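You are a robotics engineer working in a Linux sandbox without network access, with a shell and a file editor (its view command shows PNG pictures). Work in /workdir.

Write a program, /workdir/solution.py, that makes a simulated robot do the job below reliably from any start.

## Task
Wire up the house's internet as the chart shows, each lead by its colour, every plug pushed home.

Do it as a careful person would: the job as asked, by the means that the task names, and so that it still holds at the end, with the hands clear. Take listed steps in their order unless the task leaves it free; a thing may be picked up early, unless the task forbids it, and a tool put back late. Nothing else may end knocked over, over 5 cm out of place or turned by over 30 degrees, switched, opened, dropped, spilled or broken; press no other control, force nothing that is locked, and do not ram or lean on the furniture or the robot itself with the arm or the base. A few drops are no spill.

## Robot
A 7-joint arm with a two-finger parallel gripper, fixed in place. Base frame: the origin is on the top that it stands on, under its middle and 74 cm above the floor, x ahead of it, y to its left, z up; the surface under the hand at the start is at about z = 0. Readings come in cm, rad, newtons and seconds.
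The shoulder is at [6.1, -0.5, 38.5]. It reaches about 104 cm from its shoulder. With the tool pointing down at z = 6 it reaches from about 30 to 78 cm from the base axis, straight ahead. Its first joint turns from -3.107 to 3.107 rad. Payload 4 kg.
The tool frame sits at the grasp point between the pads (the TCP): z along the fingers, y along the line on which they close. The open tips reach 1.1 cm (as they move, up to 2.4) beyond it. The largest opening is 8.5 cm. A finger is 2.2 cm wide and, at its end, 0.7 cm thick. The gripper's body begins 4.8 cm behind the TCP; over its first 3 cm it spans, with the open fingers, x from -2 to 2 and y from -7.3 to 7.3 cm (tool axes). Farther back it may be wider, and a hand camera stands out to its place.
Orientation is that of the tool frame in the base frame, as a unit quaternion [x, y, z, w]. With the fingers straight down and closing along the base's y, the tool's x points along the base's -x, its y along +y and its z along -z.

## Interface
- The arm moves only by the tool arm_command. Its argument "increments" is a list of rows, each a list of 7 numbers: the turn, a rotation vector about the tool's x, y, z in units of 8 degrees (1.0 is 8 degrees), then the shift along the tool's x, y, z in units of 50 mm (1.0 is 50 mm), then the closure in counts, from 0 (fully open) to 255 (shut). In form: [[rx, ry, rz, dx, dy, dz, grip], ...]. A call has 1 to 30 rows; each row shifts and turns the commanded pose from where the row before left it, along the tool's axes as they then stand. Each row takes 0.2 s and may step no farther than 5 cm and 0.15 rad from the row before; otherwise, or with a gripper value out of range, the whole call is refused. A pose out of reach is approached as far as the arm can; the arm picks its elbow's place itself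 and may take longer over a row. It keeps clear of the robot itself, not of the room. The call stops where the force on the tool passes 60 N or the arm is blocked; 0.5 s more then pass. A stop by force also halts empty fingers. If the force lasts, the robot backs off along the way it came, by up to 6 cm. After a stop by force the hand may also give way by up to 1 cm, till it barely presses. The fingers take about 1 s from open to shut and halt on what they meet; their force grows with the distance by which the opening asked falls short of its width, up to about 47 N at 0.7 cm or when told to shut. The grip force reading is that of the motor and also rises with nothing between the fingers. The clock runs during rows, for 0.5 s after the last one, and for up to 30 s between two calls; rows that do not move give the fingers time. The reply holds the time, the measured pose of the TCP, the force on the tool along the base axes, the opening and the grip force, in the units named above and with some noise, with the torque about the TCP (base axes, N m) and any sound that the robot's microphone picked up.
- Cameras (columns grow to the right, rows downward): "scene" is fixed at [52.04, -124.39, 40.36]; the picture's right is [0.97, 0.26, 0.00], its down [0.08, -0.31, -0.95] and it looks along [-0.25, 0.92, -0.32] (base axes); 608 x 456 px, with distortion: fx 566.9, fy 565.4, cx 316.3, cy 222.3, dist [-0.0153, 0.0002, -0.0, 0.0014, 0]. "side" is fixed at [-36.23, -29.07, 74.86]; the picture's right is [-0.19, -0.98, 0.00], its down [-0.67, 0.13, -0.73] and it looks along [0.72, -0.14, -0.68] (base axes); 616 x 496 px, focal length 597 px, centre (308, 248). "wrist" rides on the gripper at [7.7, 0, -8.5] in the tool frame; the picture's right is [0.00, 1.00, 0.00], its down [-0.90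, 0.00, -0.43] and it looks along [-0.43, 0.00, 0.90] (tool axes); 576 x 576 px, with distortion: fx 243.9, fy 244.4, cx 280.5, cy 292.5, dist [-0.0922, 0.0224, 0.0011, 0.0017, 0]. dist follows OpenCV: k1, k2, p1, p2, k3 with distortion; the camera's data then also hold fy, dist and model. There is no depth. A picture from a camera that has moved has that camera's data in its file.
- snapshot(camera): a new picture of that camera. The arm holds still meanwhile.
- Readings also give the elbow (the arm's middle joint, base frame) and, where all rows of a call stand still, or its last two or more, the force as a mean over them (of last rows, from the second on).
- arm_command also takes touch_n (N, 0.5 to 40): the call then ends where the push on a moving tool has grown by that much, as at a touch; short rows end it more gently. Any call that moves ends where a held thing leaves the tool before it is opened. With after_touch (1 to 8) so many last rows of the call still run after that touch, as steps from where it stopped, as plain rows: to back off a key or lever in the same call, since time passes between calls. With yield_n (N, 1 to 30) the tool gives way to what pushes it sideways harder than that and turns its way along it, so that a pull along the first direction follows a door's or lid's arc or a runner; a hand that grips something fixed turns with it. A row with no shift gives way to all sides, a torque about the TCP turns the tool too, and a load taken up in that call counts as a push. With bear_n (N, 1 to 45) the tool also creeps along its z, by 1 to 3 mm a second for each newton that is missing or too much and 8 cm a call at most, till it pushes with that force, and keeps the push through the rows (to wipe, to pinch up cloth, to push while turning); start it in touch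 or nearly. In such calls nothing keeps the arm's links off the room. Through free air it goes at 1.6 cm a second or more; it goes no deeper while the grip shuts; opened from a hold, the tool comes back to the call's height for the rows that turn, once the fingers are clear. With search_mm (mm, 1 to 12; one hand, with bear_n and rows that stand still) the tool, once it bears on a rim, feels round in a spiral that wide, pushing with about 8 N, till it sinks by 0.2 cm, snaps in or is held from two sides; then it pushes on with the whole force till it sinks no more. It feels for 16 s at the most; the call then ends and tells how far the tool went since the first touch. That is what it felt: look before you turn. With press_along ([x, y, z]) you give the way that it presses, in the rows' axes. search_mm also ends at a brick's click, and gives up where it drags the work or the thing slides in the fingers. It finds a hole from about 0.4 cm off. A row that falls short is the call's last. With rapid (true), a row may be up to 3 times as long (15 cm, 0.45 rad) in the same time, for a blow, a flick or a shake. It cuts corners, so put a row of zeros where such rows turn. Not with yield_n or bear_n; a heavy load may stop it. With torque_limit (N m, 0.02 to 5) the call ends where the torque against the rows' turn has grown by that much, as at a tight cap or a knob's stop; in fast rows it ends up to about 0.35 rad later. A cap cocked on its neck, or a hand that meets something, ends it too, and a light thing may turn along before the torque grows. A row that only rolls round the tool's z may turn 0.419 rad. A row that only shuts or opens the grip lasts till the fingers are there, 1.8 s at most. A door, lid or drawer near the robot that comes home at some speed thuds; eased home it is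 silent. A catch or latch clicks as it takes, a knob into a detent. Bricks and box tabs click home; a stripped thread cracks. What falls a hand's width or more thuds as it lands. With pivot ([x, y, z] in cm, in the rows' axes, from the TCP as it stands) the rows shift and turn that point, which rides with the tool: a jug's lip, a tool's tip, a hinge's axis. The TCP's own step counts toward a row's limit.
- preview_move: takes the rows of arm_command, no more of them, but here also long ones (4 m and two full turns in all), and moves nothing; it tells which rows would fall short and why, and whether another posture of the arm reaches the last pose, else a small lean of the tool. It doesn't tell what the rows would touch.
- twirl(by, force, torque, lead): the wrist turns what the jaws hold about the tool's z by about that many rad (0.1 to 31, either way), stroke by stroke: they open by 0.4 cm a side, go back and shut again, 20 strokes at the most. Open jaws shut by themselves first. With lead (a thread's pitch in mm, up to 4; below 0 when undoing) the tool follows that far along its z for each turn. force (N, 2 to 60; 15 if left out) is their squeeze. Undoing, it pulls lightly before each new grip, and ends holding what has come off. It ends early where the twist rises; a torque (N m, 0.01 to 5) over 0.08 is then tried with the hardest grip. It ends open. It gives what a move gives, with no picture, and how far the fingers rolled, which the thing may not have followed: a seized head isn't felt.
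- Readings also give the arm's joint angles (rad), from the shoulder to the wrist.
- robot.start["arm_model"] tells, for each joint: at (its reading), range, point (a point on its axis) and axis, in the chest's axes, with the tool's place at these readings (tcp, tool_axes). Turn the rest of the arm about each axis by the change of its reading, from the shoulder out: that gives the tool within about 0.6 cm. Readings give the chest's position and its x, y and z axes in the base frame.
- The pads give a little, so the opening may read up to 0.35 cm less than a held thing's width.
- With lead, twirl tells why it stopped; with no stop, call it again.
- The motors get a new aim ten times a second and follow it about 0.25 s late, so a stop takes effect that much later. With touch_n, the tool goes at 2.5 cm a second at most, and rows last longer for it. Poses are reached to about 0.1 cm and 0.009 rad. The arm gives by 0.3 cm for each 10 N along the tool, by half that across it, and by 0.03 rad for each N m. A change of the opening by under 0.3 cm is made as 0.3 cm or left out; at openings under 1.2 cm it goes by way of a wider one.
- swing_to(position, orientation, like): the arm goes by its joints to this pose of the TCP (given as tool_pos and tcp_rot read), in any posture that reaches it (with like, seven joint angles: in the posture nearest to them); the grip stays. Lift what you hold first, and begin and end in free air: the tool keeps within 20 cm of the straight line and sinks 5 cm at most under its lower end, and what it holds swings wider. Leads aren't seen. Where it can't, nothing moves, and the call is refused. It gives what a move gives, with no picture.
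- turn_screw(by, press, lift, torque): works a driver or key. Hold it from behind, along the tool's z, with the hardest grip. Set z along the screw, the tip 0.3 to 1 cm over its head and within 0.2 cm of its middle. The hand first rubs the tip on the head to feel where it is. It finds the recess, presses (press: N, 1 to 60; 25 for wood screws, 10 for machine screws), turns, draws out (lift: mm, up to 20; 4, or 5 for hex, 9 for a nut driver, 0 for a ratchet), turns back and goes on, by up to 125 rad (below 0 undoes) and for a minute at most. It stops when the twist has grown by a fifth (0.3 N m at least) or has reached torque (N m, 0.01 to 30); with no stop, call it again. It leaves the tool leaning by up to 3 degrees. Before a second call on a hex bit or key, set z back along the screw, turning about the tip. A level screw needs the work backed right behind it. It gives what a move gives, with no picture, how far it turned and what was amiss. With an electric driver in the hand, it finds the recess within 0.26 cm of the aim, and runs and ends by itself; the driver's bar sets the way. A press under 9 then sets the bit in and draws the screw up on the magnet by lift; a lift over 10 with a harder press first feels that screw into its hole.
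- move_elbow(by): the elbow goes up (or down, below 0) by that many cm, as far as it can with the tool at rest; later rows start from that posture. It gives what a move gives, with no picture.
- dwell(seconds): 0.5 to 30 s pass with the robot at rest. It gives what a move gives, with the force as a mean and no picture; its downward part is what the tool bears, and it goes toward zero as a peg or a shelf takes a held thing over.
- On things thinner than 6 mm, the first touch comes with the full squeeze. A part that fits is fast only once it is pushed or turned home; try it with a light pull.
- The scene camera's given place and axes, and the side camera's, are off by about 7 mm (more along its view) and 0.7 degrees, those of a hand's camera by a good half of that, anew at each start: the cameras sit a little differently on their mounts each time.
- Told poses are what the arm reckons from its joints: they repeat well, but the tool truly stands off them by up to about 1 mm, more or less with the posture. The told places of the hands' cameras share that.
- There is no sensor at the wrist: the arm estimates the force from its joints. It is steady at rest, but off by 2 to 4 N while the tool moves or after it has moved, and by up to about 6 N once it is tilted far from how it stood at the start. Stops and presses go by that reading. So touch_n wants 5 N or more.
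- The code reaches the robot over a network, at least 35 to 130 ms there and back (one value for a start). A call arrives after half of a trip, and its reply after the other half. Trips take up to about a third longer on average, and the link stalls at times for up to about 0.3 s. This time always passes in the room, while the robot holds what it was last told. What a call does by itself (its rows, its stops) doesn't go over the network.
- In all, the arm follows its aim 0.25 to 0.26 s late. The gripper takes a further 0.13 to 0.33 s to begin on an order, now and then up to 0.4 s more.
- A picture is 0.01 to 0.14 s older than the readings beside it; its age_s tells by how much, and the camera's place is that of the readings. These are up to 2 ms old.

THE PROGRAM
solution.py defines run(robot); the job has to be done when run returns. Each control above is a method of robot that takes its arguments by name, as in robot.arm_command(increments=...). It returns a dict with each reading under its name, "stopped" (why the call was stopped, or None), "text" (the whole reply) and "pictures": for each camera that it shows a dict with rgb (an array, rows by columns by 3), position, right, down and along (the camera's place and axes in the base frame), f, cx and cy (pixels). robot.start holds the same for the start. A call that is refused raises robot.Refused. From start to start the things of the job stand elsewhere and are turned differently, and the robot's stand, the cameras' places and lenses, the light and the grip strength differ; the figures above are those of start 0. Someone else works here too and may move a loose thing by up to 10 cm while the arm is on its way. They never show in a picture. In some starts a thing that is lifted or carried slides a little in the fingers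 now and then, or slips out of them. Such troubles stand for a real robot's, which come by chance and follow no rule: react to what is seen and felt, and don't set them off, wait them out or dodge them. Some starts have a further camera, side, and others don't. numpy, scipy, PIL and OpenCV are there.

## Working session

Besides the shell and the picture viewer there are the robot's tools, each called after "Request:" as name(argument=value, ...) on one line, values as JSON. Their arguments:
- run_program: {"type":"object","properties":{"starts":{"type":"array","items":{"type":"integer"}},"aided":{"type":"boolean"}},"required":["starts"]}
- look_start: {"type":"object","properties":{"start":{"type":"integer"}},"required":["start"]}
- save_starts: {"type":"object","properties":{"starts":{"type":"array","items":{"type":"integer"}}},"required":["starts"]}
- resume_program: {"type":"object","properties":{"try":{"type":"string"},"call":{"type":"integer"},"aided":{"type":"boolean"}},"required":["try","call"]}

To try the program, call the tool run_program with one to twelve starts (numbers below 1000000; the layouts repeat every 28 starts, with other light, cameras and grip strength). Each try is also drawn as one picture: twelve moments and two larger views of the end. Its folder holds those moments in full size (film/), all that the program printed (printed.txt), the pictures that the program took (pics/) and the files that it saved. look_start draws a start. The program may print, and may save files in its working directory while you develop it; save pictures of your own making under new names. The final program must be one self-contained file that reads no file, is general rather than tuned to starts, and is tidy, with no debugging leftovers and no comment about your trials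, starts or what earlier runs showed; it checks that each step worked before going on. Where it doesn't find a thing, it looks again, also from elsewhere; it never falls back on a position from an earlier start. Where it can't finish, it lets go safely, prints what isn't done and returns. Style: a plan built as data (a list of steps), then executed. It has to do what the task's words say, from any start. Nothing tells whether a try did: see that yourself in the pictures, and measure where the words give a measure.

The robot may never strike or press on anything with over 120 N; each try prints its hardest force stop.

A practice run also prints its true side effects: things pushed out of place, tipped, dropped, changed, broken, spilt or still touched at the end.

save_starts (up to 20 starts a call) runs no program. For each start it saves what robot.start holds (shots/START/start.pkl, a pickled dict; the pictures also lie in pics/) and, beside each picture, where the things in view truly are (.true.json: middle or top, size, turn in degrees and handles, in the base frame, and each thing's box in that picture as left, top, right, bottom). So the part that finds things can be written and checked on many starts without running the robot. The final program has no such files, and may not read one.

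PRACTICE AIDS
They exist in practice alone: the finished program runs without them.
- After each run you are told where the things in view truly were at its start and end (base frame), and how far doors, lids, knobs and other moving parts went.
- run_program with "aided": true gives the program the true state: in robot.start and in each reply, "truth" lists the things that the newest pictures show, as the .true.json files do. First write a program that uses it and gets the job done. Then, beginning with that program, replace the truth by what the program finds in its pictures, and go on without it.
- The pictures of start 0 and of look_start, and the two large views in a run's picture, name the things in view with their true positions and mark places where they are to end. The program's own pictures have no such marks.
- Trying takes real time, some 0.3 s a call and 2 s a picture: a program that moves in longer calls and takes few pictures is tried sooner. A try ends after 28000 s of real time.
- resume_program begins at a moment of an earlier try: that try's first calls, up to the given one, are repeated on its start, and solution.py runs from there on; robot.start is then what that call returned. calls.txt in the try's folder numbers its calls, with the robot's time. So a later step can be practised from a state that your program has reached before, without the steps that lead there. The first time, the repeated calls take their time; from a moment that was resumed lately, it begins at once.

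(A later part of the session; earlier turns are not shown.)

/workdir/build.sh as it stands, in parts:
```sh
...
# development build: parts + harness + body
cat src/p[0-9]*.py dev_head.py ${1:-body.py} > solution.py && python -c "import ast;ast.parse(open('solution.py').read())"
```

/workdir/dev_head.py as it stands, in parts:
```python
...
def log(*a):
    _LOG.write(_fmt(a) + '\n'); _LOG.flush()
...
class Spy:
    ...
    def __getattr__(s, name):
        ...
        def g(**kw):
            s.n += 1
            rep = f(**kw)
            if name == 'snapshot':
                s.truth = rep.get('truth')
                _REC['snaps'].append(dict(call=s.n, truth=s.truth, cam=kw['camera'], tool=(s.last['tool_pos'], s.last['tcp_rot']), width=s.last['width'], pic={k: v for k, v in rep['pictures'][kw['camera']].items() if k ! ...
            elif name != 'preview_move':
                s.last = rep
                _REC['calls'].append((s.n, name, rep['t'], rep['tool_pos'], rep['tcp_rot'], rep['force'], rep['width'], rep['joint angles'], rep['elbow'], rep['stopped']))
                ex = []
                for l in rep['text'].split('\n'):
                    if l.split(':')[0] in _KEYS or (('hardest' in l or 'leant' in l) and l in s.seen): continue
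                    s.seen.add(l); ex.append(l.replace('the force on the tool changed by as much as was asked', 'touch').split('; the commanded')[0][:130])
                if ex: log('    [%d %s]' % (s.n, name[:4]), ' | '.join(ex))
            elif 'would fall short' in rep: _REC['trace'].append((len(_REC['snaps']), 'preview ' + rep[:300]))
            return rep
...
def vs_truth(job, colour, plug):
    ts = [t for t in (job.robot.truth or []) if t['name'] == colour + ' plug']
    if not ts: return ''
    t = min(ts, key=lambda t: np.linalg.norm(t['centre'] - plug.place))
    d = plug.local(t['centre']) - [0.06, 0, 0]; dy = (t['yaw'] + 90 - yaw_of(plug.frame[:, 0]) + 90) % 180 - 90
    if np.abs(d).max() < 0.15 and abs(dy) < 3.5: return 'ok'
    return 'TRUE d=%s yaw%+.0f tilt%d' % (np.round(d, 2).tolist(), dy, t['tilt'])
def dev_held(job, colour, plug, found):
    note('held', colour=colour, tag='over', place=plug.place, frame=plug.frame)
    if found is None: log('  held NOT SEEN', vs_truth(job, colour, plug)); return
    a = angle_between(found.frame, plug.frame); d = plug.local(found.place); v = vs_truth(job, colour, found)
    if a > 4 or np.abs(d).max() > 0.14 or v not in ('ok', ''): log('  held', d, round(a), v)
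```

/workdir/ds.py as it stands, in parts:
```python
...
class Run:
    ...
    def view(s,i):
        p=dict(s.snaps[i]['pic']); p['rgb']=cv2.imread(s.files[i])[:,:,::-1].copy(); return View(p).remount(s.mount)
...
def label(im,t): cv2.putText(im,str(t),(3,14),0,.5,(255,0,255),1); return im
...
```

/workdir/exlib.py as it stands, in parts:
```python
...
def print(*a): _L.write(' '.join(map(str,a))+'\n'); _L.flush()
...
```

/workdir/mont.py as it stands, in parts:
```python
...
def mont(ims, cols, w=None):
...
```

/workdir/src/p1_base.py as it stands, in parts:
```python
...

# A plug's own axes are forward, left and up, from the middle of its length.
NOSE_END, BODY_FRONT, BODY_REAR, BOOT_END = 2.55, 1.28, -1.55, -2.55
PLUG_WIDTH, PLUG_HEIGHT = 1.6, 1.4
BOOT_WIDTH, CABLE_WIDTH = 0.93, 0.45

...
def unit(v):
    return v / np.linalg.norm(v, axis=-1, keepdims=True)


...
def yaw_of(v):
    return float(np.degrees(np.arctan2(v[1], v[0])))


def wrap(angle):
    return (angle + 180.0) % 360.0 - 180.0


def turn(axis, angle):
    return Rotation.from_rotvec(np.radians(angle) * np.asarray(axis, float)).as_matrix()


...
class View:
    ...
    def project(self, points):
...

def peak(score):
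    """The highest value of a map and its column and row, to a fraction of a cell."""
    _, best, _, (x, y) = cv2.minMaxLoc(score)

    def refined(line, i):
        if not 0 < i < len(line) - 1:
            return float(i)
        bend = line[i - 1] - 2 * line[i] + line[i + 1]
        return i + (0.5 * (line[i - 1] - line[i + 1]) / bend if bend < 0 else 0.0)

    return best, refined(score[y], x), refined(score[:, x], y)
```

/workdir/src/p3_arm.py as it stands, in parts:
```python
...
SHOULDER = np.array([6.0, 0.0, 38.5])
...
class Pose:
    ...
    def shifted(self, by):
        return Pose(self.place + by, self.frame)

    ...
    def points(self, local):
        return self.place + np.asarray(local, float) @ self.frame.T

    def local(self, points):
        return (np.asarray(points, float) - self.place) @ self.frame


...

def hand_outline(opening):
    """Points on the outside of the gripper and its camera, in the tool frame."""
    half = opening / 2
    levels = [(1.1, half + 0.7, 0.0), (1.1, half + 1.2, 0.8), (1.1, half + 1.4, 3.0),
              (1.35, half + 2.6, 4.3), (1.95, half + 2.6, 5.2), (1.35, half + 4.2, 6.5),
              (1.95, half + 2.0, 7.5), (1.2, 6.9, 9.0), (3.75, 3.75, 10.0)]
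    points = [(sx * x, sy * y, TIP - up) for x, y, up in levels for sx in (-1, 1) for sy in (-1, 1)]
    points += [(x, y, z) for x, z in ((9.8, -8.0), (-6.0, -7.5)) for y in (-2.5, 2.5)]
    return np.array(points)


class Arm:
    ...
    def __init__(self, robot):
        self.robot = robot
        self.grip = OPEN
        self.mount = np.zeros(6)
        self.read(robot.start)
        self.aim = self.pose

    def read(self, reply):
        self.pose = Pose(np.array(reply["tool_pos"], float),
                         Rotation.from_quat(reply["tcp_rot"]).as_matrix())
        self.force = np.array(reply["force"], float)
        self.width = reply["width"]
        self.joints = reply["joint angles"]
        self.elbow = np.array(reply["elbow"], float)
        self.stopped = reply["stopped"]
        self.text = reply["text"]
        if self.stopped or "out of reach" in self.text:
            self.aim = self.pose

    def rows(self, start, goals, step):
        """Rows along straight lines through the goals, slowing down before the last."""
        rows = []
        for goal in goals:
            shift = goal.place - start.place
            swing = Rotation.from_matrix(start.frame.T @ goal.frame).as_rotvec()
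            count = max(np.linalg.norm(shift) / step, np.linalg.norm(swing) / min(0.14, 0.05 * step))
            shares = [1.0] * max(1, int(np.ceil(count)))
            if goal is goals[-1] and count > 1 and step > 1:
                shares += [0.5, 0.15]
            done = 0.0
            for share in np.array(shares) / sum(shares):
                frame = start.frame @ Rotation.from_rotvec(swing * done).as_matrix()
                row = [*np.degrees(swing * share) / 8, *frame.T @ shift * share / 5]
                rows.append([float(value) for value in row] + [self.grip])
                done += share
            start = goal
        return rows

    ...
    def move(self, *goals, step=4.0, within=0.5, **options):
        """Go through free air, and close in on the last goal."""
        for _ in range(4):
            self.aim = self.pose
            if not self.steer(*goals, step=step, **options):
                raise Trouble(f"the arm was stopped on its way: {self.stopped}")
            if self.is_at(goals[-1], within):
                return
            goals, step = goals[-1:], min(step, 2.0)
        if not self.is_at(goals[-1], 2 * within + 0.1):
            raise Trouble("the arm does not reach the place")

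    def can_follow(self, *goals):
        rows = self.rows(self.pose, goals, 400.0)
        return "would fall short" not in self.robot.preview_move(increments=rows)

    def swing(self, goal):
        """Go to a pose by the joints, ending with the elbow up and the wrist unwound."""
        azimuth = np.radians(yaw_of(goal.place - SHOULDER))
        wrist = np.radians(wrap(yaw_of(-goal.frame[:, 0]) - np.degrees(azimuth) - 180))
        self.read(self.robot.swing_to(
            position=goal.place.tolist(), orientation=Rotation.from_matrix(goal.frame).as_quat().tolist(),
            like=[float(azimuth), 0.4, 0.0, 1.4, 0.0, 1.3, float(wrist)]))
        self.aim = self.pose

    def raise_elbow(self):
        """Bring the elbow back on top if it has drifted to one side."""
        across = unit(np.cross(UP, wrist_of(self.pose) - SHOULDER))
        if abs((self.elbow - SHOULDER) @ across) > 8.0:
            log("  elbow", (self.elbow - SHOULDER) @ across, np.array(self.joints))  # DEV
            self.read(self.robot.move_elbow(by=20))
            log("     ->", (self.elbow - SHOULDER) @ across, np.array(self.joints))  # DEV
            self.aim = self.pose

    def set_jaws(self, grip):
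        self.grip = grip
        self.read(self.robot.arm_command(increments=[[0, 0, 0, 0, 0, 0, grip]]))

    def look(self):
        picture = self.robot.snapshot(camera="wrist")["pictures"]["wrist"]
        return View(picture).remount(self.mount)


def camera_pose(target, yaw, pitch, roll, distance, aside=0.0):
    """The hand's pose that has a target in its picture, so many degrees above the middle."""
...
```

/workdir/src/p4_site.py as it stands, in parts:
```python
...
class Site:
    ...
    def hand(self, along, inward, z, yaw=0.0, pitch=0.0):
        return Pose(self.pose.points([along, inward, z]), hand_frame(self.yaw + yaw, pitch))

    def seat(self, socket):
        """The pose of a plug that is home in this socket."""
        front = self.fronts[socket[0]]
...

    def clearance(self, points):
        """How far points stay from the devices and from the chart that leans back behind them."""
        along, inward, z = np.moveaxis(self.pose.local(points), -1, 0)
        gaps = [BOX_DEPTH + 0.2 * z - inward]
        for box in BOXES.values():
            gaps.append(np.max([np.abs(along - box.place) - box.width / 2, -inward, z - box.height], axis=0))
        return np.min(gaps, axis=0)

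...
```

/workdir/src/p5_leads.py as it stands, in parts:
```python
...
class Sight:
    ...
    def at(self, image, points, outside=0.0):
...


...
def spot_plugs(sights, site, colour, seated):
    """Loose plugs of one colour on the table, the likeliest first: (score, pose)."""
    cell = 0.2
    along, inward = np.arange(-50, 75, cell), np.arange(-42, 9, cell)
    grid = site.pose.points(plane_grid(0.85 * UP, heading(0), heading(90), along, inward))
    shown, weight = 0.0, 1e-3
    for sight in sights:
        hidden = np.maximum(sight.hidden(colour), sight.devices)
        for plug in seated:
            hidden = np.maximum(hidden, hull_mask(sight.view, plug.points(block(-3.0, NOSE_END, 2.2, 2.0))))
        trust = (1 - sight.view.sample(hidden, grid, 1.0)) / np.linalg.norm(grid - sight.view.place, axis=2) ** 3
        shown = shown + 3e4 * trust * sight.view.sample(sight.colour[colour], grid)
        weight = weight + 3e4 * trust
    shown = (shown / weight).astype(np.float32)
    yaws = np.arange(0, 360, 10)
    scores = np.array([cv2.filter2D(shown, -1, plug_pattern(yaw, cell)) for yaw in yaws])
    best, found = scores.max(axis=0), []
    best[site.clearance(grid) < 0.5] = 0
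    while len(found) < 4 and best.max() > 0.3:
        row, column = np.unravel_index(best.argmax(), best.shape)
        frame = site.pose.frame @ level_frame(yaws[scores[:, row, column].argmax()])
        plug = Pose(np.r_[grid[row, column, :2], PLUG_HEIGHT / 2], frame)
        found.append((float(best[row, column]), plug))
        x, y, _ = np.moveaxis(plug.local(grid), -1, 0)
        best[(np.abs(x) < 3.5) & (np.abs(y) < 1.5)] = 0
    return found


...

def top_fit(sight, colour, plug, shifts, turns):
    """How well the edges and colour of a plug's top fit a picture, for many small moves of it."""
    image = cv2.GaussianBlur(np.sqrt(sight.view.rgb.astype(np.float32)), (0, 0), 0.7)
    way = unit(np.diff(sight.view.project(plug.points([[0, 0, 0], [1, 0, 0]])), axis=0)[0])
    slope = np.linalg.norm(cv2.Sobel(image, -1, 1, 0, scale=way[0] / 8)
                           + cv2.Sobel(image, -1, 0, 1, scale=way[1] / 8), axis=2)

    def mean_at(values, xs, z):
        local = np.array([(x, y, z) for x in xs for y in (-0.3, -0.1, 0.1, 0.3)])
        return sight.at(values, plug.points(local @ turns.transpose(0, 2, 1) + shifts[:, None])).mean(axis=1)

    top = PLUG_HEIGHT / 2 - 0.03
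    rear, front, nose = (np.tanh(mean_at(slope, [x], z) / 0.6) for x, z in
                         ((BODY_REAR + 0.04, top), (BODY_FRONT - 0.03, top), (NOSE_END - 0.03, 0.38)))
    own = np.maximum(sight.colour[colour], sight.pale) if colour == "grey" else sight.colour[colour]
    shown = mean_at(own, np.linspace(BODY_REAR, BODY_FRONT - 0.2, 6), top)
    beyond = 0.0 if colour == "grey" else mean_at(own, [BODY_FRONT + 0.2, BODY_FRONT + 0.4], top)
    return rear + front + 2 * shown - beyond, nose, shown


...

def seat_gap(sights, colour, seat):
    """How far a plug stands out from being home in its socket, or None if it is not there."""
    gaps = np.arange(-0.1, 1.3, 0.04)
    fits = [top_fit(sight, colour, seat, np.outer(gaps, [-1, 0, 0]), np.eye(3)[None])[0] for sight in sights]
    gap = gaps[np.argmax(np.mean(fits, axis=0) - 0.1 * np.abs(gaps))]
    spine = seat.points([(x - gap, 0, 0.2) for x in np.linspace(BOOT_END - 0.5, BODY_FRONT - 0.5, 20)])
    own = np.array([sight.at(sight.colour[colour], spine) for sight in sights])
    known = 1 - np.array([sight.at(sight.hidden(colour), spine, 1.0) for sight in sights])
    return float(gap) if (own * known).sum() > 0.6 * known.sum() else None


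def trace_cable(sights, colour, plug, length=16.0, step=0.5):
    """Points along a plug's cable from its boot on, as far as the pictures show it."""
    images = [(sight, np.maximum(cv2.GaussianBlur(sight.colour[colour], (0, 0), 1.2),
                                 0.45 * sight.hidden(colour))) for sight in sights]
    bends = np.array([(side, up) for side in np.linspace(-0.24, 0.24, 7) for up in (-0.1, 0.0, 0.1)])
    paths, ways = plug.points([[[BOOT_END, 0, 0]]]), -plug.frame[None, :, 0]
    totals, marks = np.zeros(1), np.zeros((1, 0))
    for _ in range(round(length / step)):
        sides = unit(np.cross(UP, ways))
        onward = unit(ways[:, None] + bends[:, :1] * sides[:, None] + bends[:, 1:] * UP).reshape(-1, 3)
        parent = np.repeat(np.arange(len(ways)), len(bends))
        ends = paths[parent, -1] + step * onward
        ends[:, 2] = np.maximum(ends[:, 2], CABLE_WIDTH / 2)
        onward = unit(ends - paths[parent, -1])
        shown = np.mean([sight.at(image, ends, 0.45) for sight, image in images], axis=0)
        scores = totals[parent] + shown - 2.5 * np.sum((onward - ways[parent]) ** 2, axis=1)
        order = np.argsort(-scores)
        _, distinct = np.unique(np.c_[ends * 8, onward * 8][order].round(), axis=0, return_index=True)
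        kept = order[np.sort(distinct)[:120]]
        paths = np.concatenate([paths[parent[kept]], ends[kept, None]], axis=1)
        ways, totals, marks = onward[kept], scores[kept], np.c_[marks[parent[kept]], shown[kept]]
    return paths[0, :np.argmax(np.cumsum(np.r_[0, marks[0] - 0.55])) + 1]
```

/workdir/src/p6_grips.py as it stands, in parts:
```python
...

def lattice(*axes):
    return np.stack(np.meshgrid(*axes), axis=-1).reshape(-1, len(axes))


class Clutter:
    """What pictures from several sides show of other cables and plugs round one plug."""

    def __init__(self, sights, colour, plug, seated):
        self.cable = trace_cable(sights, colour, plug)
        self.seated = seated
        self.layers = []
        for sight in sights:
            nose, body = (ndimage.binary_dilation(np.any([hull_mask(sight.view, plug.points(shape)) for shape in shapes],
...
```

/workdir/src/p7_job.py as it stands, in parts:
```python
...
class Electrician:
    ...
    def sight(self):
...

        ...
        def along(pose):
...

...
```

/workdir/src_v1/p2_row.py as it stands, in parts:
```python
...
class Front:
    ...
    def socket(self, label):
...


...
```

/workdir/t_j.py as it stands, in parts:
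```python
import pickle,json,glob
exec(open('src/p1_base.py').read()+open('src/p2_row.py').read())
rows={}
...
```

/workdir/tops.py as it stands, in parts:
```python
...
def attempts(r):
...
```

```bash
cd /workdir; rm -rf src_v2; cp -r src src_v2
python - <<'E'
import re
def sub(f,a,b,n=1):
    t=open(f).read(); assert t.count(a)>=1,(f,a); open(f,'w').write(t.replace(a,b,n))
def cut(f,a,b,new=''):
    t=open(f).read(); i=t.index(a); j=t.index(b,i) if b else len(t); open(f,'w').write(t[:i]+new+t[j:])
f='src/p1_base.py'
sub(f,'''# A plug's own axes''','''# The wiring chart: each lead's left and right socket.  The leads are laid one over the
# other in this order.
CHART = {"grey": (("router", "4"), ("rooms", "106")),
         "blue": (("router", "1"), ("rooms", "102")),
         "red": (("router", "3"), ("rooms", "101")),
         "green": (("router", "2"), ("rooms", "104")),
         "yellow": (("modem", "LAN"), ("router", "WAN"))}

# A plug's own axes''')
sub(f,'''BOOT_WIDTH, CABLE_WIDTH = 0.93, 0.45''','''BOOT_WIDTH, CABLE_WIDTH, CABLE_LENGTH = 0.93, 0.45, 40.0''')
f='src/p3_arm.py'
sub(f,'''        self.mount = np.zeros(6)
        self.read''','''        self.mount = np.zeros(6)
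        self.heard_snap = False
        self.read''')
cut(f,'        self.joints = reply','    def rows(','''        self.joints = np.array(reply["joint angles"], float)
        self.stopped = reply["stopped"]
        self.heard_snap |= "snap" in reply["text"]
        if self.stopped or "out of reach" in reply["text"]:
            self.aim = self.pose

''')
sub(f,'2 * within + 0.1','within + 0.35')
cut(f,'    def can_follow','    def set_jaws','''    def can_follow(self, *goals):
        every = len(goals) // 30 + 1
        rows = self.rows(self.pose, goals[::-every][::-1], 400.0)
        return "would fall short" not in self.robot.preview_move(increments=rows[:30])

    def pose_at(self, joints):
        model = self.robot.start["arm_model"]
        pose = Pose(np.array(model["tcp"], float), np.array(model["tool_axes"], float).T)
        for point, axis, change in list(zip(np.array(model["point"]), model["axis"], joints - model["at"]))[::-1]:
            spin = turn(axis, np.degrees(change))
            pose = Pose(point + spin @ (pose.place - point), spin @ pose.frame)
        return pose.shifted(self.robot.start["chest position"])

    def swing(self, goal, like=None):
        """Go to a pose by the joints."""
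        like = plain_posture(goal) if like is None else like
        self.read(self.robot.swing_to(position=goal.place.tolist(), like=like.tolist(),
                                      orientation=Rotation.from_matrix(goal.frame).as_quat().tolist()))
        self.aim = self.pose

    def winding(self):
        """How far the upper arm and the forearm are rolled from the plain posture, in rad."""
        return max(1.6 * abs(self.joints[2]), abs(self.joints[4]))

    def unwind(self, hand):
        """Take up the plain posture near a pose, in short swings."""
        start, change = self.joints, plain_posture(hand) - self.joints
        count = int(np.abs(change).max() / 0.8) + 1
        for joints in start + np.outer(np.arange(1, count + 1) / count, change):
            self.swing(self.pose_at(joints), joints)

''')
sub(f,'''def hand_outline''','''def plain_posture(hand):
    """Joint angles with the elbow on top and the hand high, turned and aimed like this pose."""
    azimuth = yaw_of(hand.place - SHOULDER)
    wrist = wrap(yaw_of(-hand.frame[:, 0]) - azimuth - 180)
    return np.array([np.radians(azimuth), 0.4, 0.0, 1.4, 0.0, 1.3, np.radians(wrist)])


def hand_outline''')
f='src/p4_site.py'
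sub(f,'''    def clearance(''','''    def along(self, place):
        return self.pose.local(place)[..., 0]

    def inward(self, place):
        return self.pose.local(place)[..., 1]

    def cable_way(self, sockets):
        """Where a cable lies that runs straight out from one socket or in a loop between two."""
        ends = [self.along(self.seat(socket).place) for socket in sockets]
        if len(ends) == 1:
            return np.float32([(ends[0] - 0.1, 0), (ends[0], -15), (ends[0] + 0.1, 0)])
        span, angles = np.ptp(ends), np.linspace(0, np.pi, 30)
        loop = np.c_[np.mean(ends) - span / 2 * np.cos(angles),
                     -3.0 - (23.3 - 0.37 * span) * np.abs(np.sin(angles)) ** 1.2]
        return np.float32([(min(ends), 0), *loop, (max(ends), 0)])

    def intrusion(self, way, plug):
        """How far a plug would have to move to be outside a cable's way, with room for the fingers."""
        spine = self.pose.local(plug.points([(NOSE_END, 0, 0), (0, 0, 0), (BOOT_END, 0, 0)]))[:, :2]
        return max(cv2.pointPolygonTest(way, point, True) + room
                   for point, room in zip(spine.tolist(), (1.0, 2.8, 1.8)))

    def clearance(''')
f='src/p5_leads.py'
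sub(f,'along, inward = np.arange(-50, 75, cell), np.arange(-42, 9, cell)','along, inward = np.arange(-50, 56, cell), np.arange(-38, 9, cell)')
cut(f,'def top_fit','def seat_gap','''def top_fit(sight, colour, seat, gaps):
    """How well the ends and the colour of a plug's top fit a picture, if it stands out by these gaps."""
    image = cv2.GaussianBlur(np.sqrt(sight.view.rgb.astype(np.float32)), (0, 0), 0.7)
    way = unit(np.diff(sight.view.project(seat.points([[0, 0, 0], [1, 0, 0]])), axis=0)[0])
    slope = np.linalg.norm(cv2.Sobel(image, -1, 1, 0, scale=way[0] / 8)
                           + cv2.Sobel(image, -1, 0, 1, scale=way[1] / 8), axis=2)

    def mean_at(values, xs):
        top = np.array([(x, y, PLUG_HEIGHT / 2 - 0.03) for x in xs for y in (-0.3, -0.1, 0.1, 0.3)])
        return sight.at(values, seat.points(top - gaps[:, None, None] * [1, 0, 0])).mean(axis=1)

    rear, front = (np.tanh(mean_at(slope, [x]) / 0.6) for x in (BODY_REAR + 0.04, BODY_FRONT - 0.03))
    own = np.maximum(sight.colour[colour], sight.pale) if colour == "grey" else sight.colour[colour]
    beyond = 0.0 if colour == "grey" else mean_at(own, [BODY_FRONT + 0.2, BODY_FRONT + 0.4])
    return rear + front + 2 * mean_at(own, np.linspace(BODY_REAR, BODY_FRONT - 0.2, 6)) - beyond


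''')
sub(f,'top_fit(sight, colour, seat, np.outer(gaps, [-1, 0, 0]), np.eye(3)[None])[0]','top_fit(sight, colour, seat, gaps)')
sub(f,'''    paths, ways = plug.points([[[BOOT_END, 0, 0]]]), -plug.frame[None, :, 0]
    totals, marks = np.zeros(1), np.zeros((1, 0))
''','''    offsets = lattice([0.0], np.linspace(-0.6, 0.6, 7), np.linspace(-0.6, 0.6, 3))
    paths = plug.points(offsets + [BOOT_END, 0, 0])[:, None]
    ways = np.tile(-plug.frame[:, 0], (len(paths), 1))
    totals, marks = -2.0 * np.sum(offsets ** 2, axis=1), np.zeros((len(paths), 0))
''')
sub(f,'''        shown = np.mean([sight.at(image, ends, 0.45) for sight, image in images], axis=0)
''','''        shown = np.average([sight.at(image, ends, 0.45) for sight, image in images], axis=0,
                           weights=[np.linalg.norm(ends - sight.view.place, axis=1) ** -4 for sight in sights])
''')
cut('src/p6_grips.py','def lattice','class Clutter')
sub('src/p1_base.py','def peak(','''def lattice(*axes):
    return np.stack(np.meshgrid(*axes), axis=-1).reshape(-1, len(axes))


def peak(''')
t=open('dev_head.py').read()
t=t.replace("'preview ' + rep[:300]","'preview ' + str(rep['would fall short'])[:300]")
t=t[:t.index('def dev_held')]+'''def dev_held(job, colour):
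    job.arm.look(); v = vs_truth(job, colour, job.arm.pose @ job.held)
    if v not in ('ok', ''): log('  held', v)
'''
open('dev_head.py','w').write(t)
E
cat > t_r.py <<'E'
# corridor model and full-length traces on recorded overviews
from tops import *
ims=[]
for d,k,col in eval(sys.argv[1]):
    r=Run(d); A=attempts(r); i=A[k][1] if k>=0 else len(r.snaps)-2
    for j in range(12): r.sight(10) if r.site.wood is None else 0
    idx=[i,i+1]; im=top(r,idx,cell=.2); S=[r.sight(j) for j in idx]
    px=lambda p:np.int32(np.c_[(p[:,0]+36)/.2,(7-p[:,1])/.2])
    for c in CHART:
        if k<0: cv2.polylines(im,[px(r.site.cable_way(CHART[c]))],False,(255,255,255),1)
    if col:
        t0=time.time(); T=trace_cable(S,col[0],r.site.seat(CHART[col[0]][col[1]]),CABLE_LENGTH+4); print(d,k,len(T)/2,r.site.pose.local(T[-1]).round(1),round(time.time()-t0,1))
        for p in px(r.site.pose.local(T))[::2]: cv2.circle(im,tuple(map(int,p)),1,(255,0,255),-1)
    ims.append(label(im,'%s %d'%(d[9:],k)))
cv2.imwrite('tmp/a.png',mont(ims,3))
E
python t_r.py "[('014_start25',-1,None),('014_start13',-1,None),('014_start1',3,('blue',0)),('014_start1',4,('blue',0)),('014_start1',5,('blue',0)),('014_start3',13,('green',1)),('014_start25',1,('grey',1)),('014_start25',4,('blue',0)),('014_start0',10,('green',1))]"
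```

```text
014_start1 3 44.5 [32.3 -1.   0.9] 0.3
014_start1 4 43.5 [ 19.1 -22.3  32.8] 0.3
014_start1 5 23.0 [ 15.5 -13.5   0.3] 0.3
014_start3 13 44.0 [-1.9 -9.1  0.3] 0.3
014_start25 1 44.5 [ 6.1 -8.1  1.9] 0.3
014_start25 4 44.0 [ 22.2 -11.8   0.5] 0.3
014_start0 10 42.0 [ 15.1 -20.4   1.9] 0.3
```

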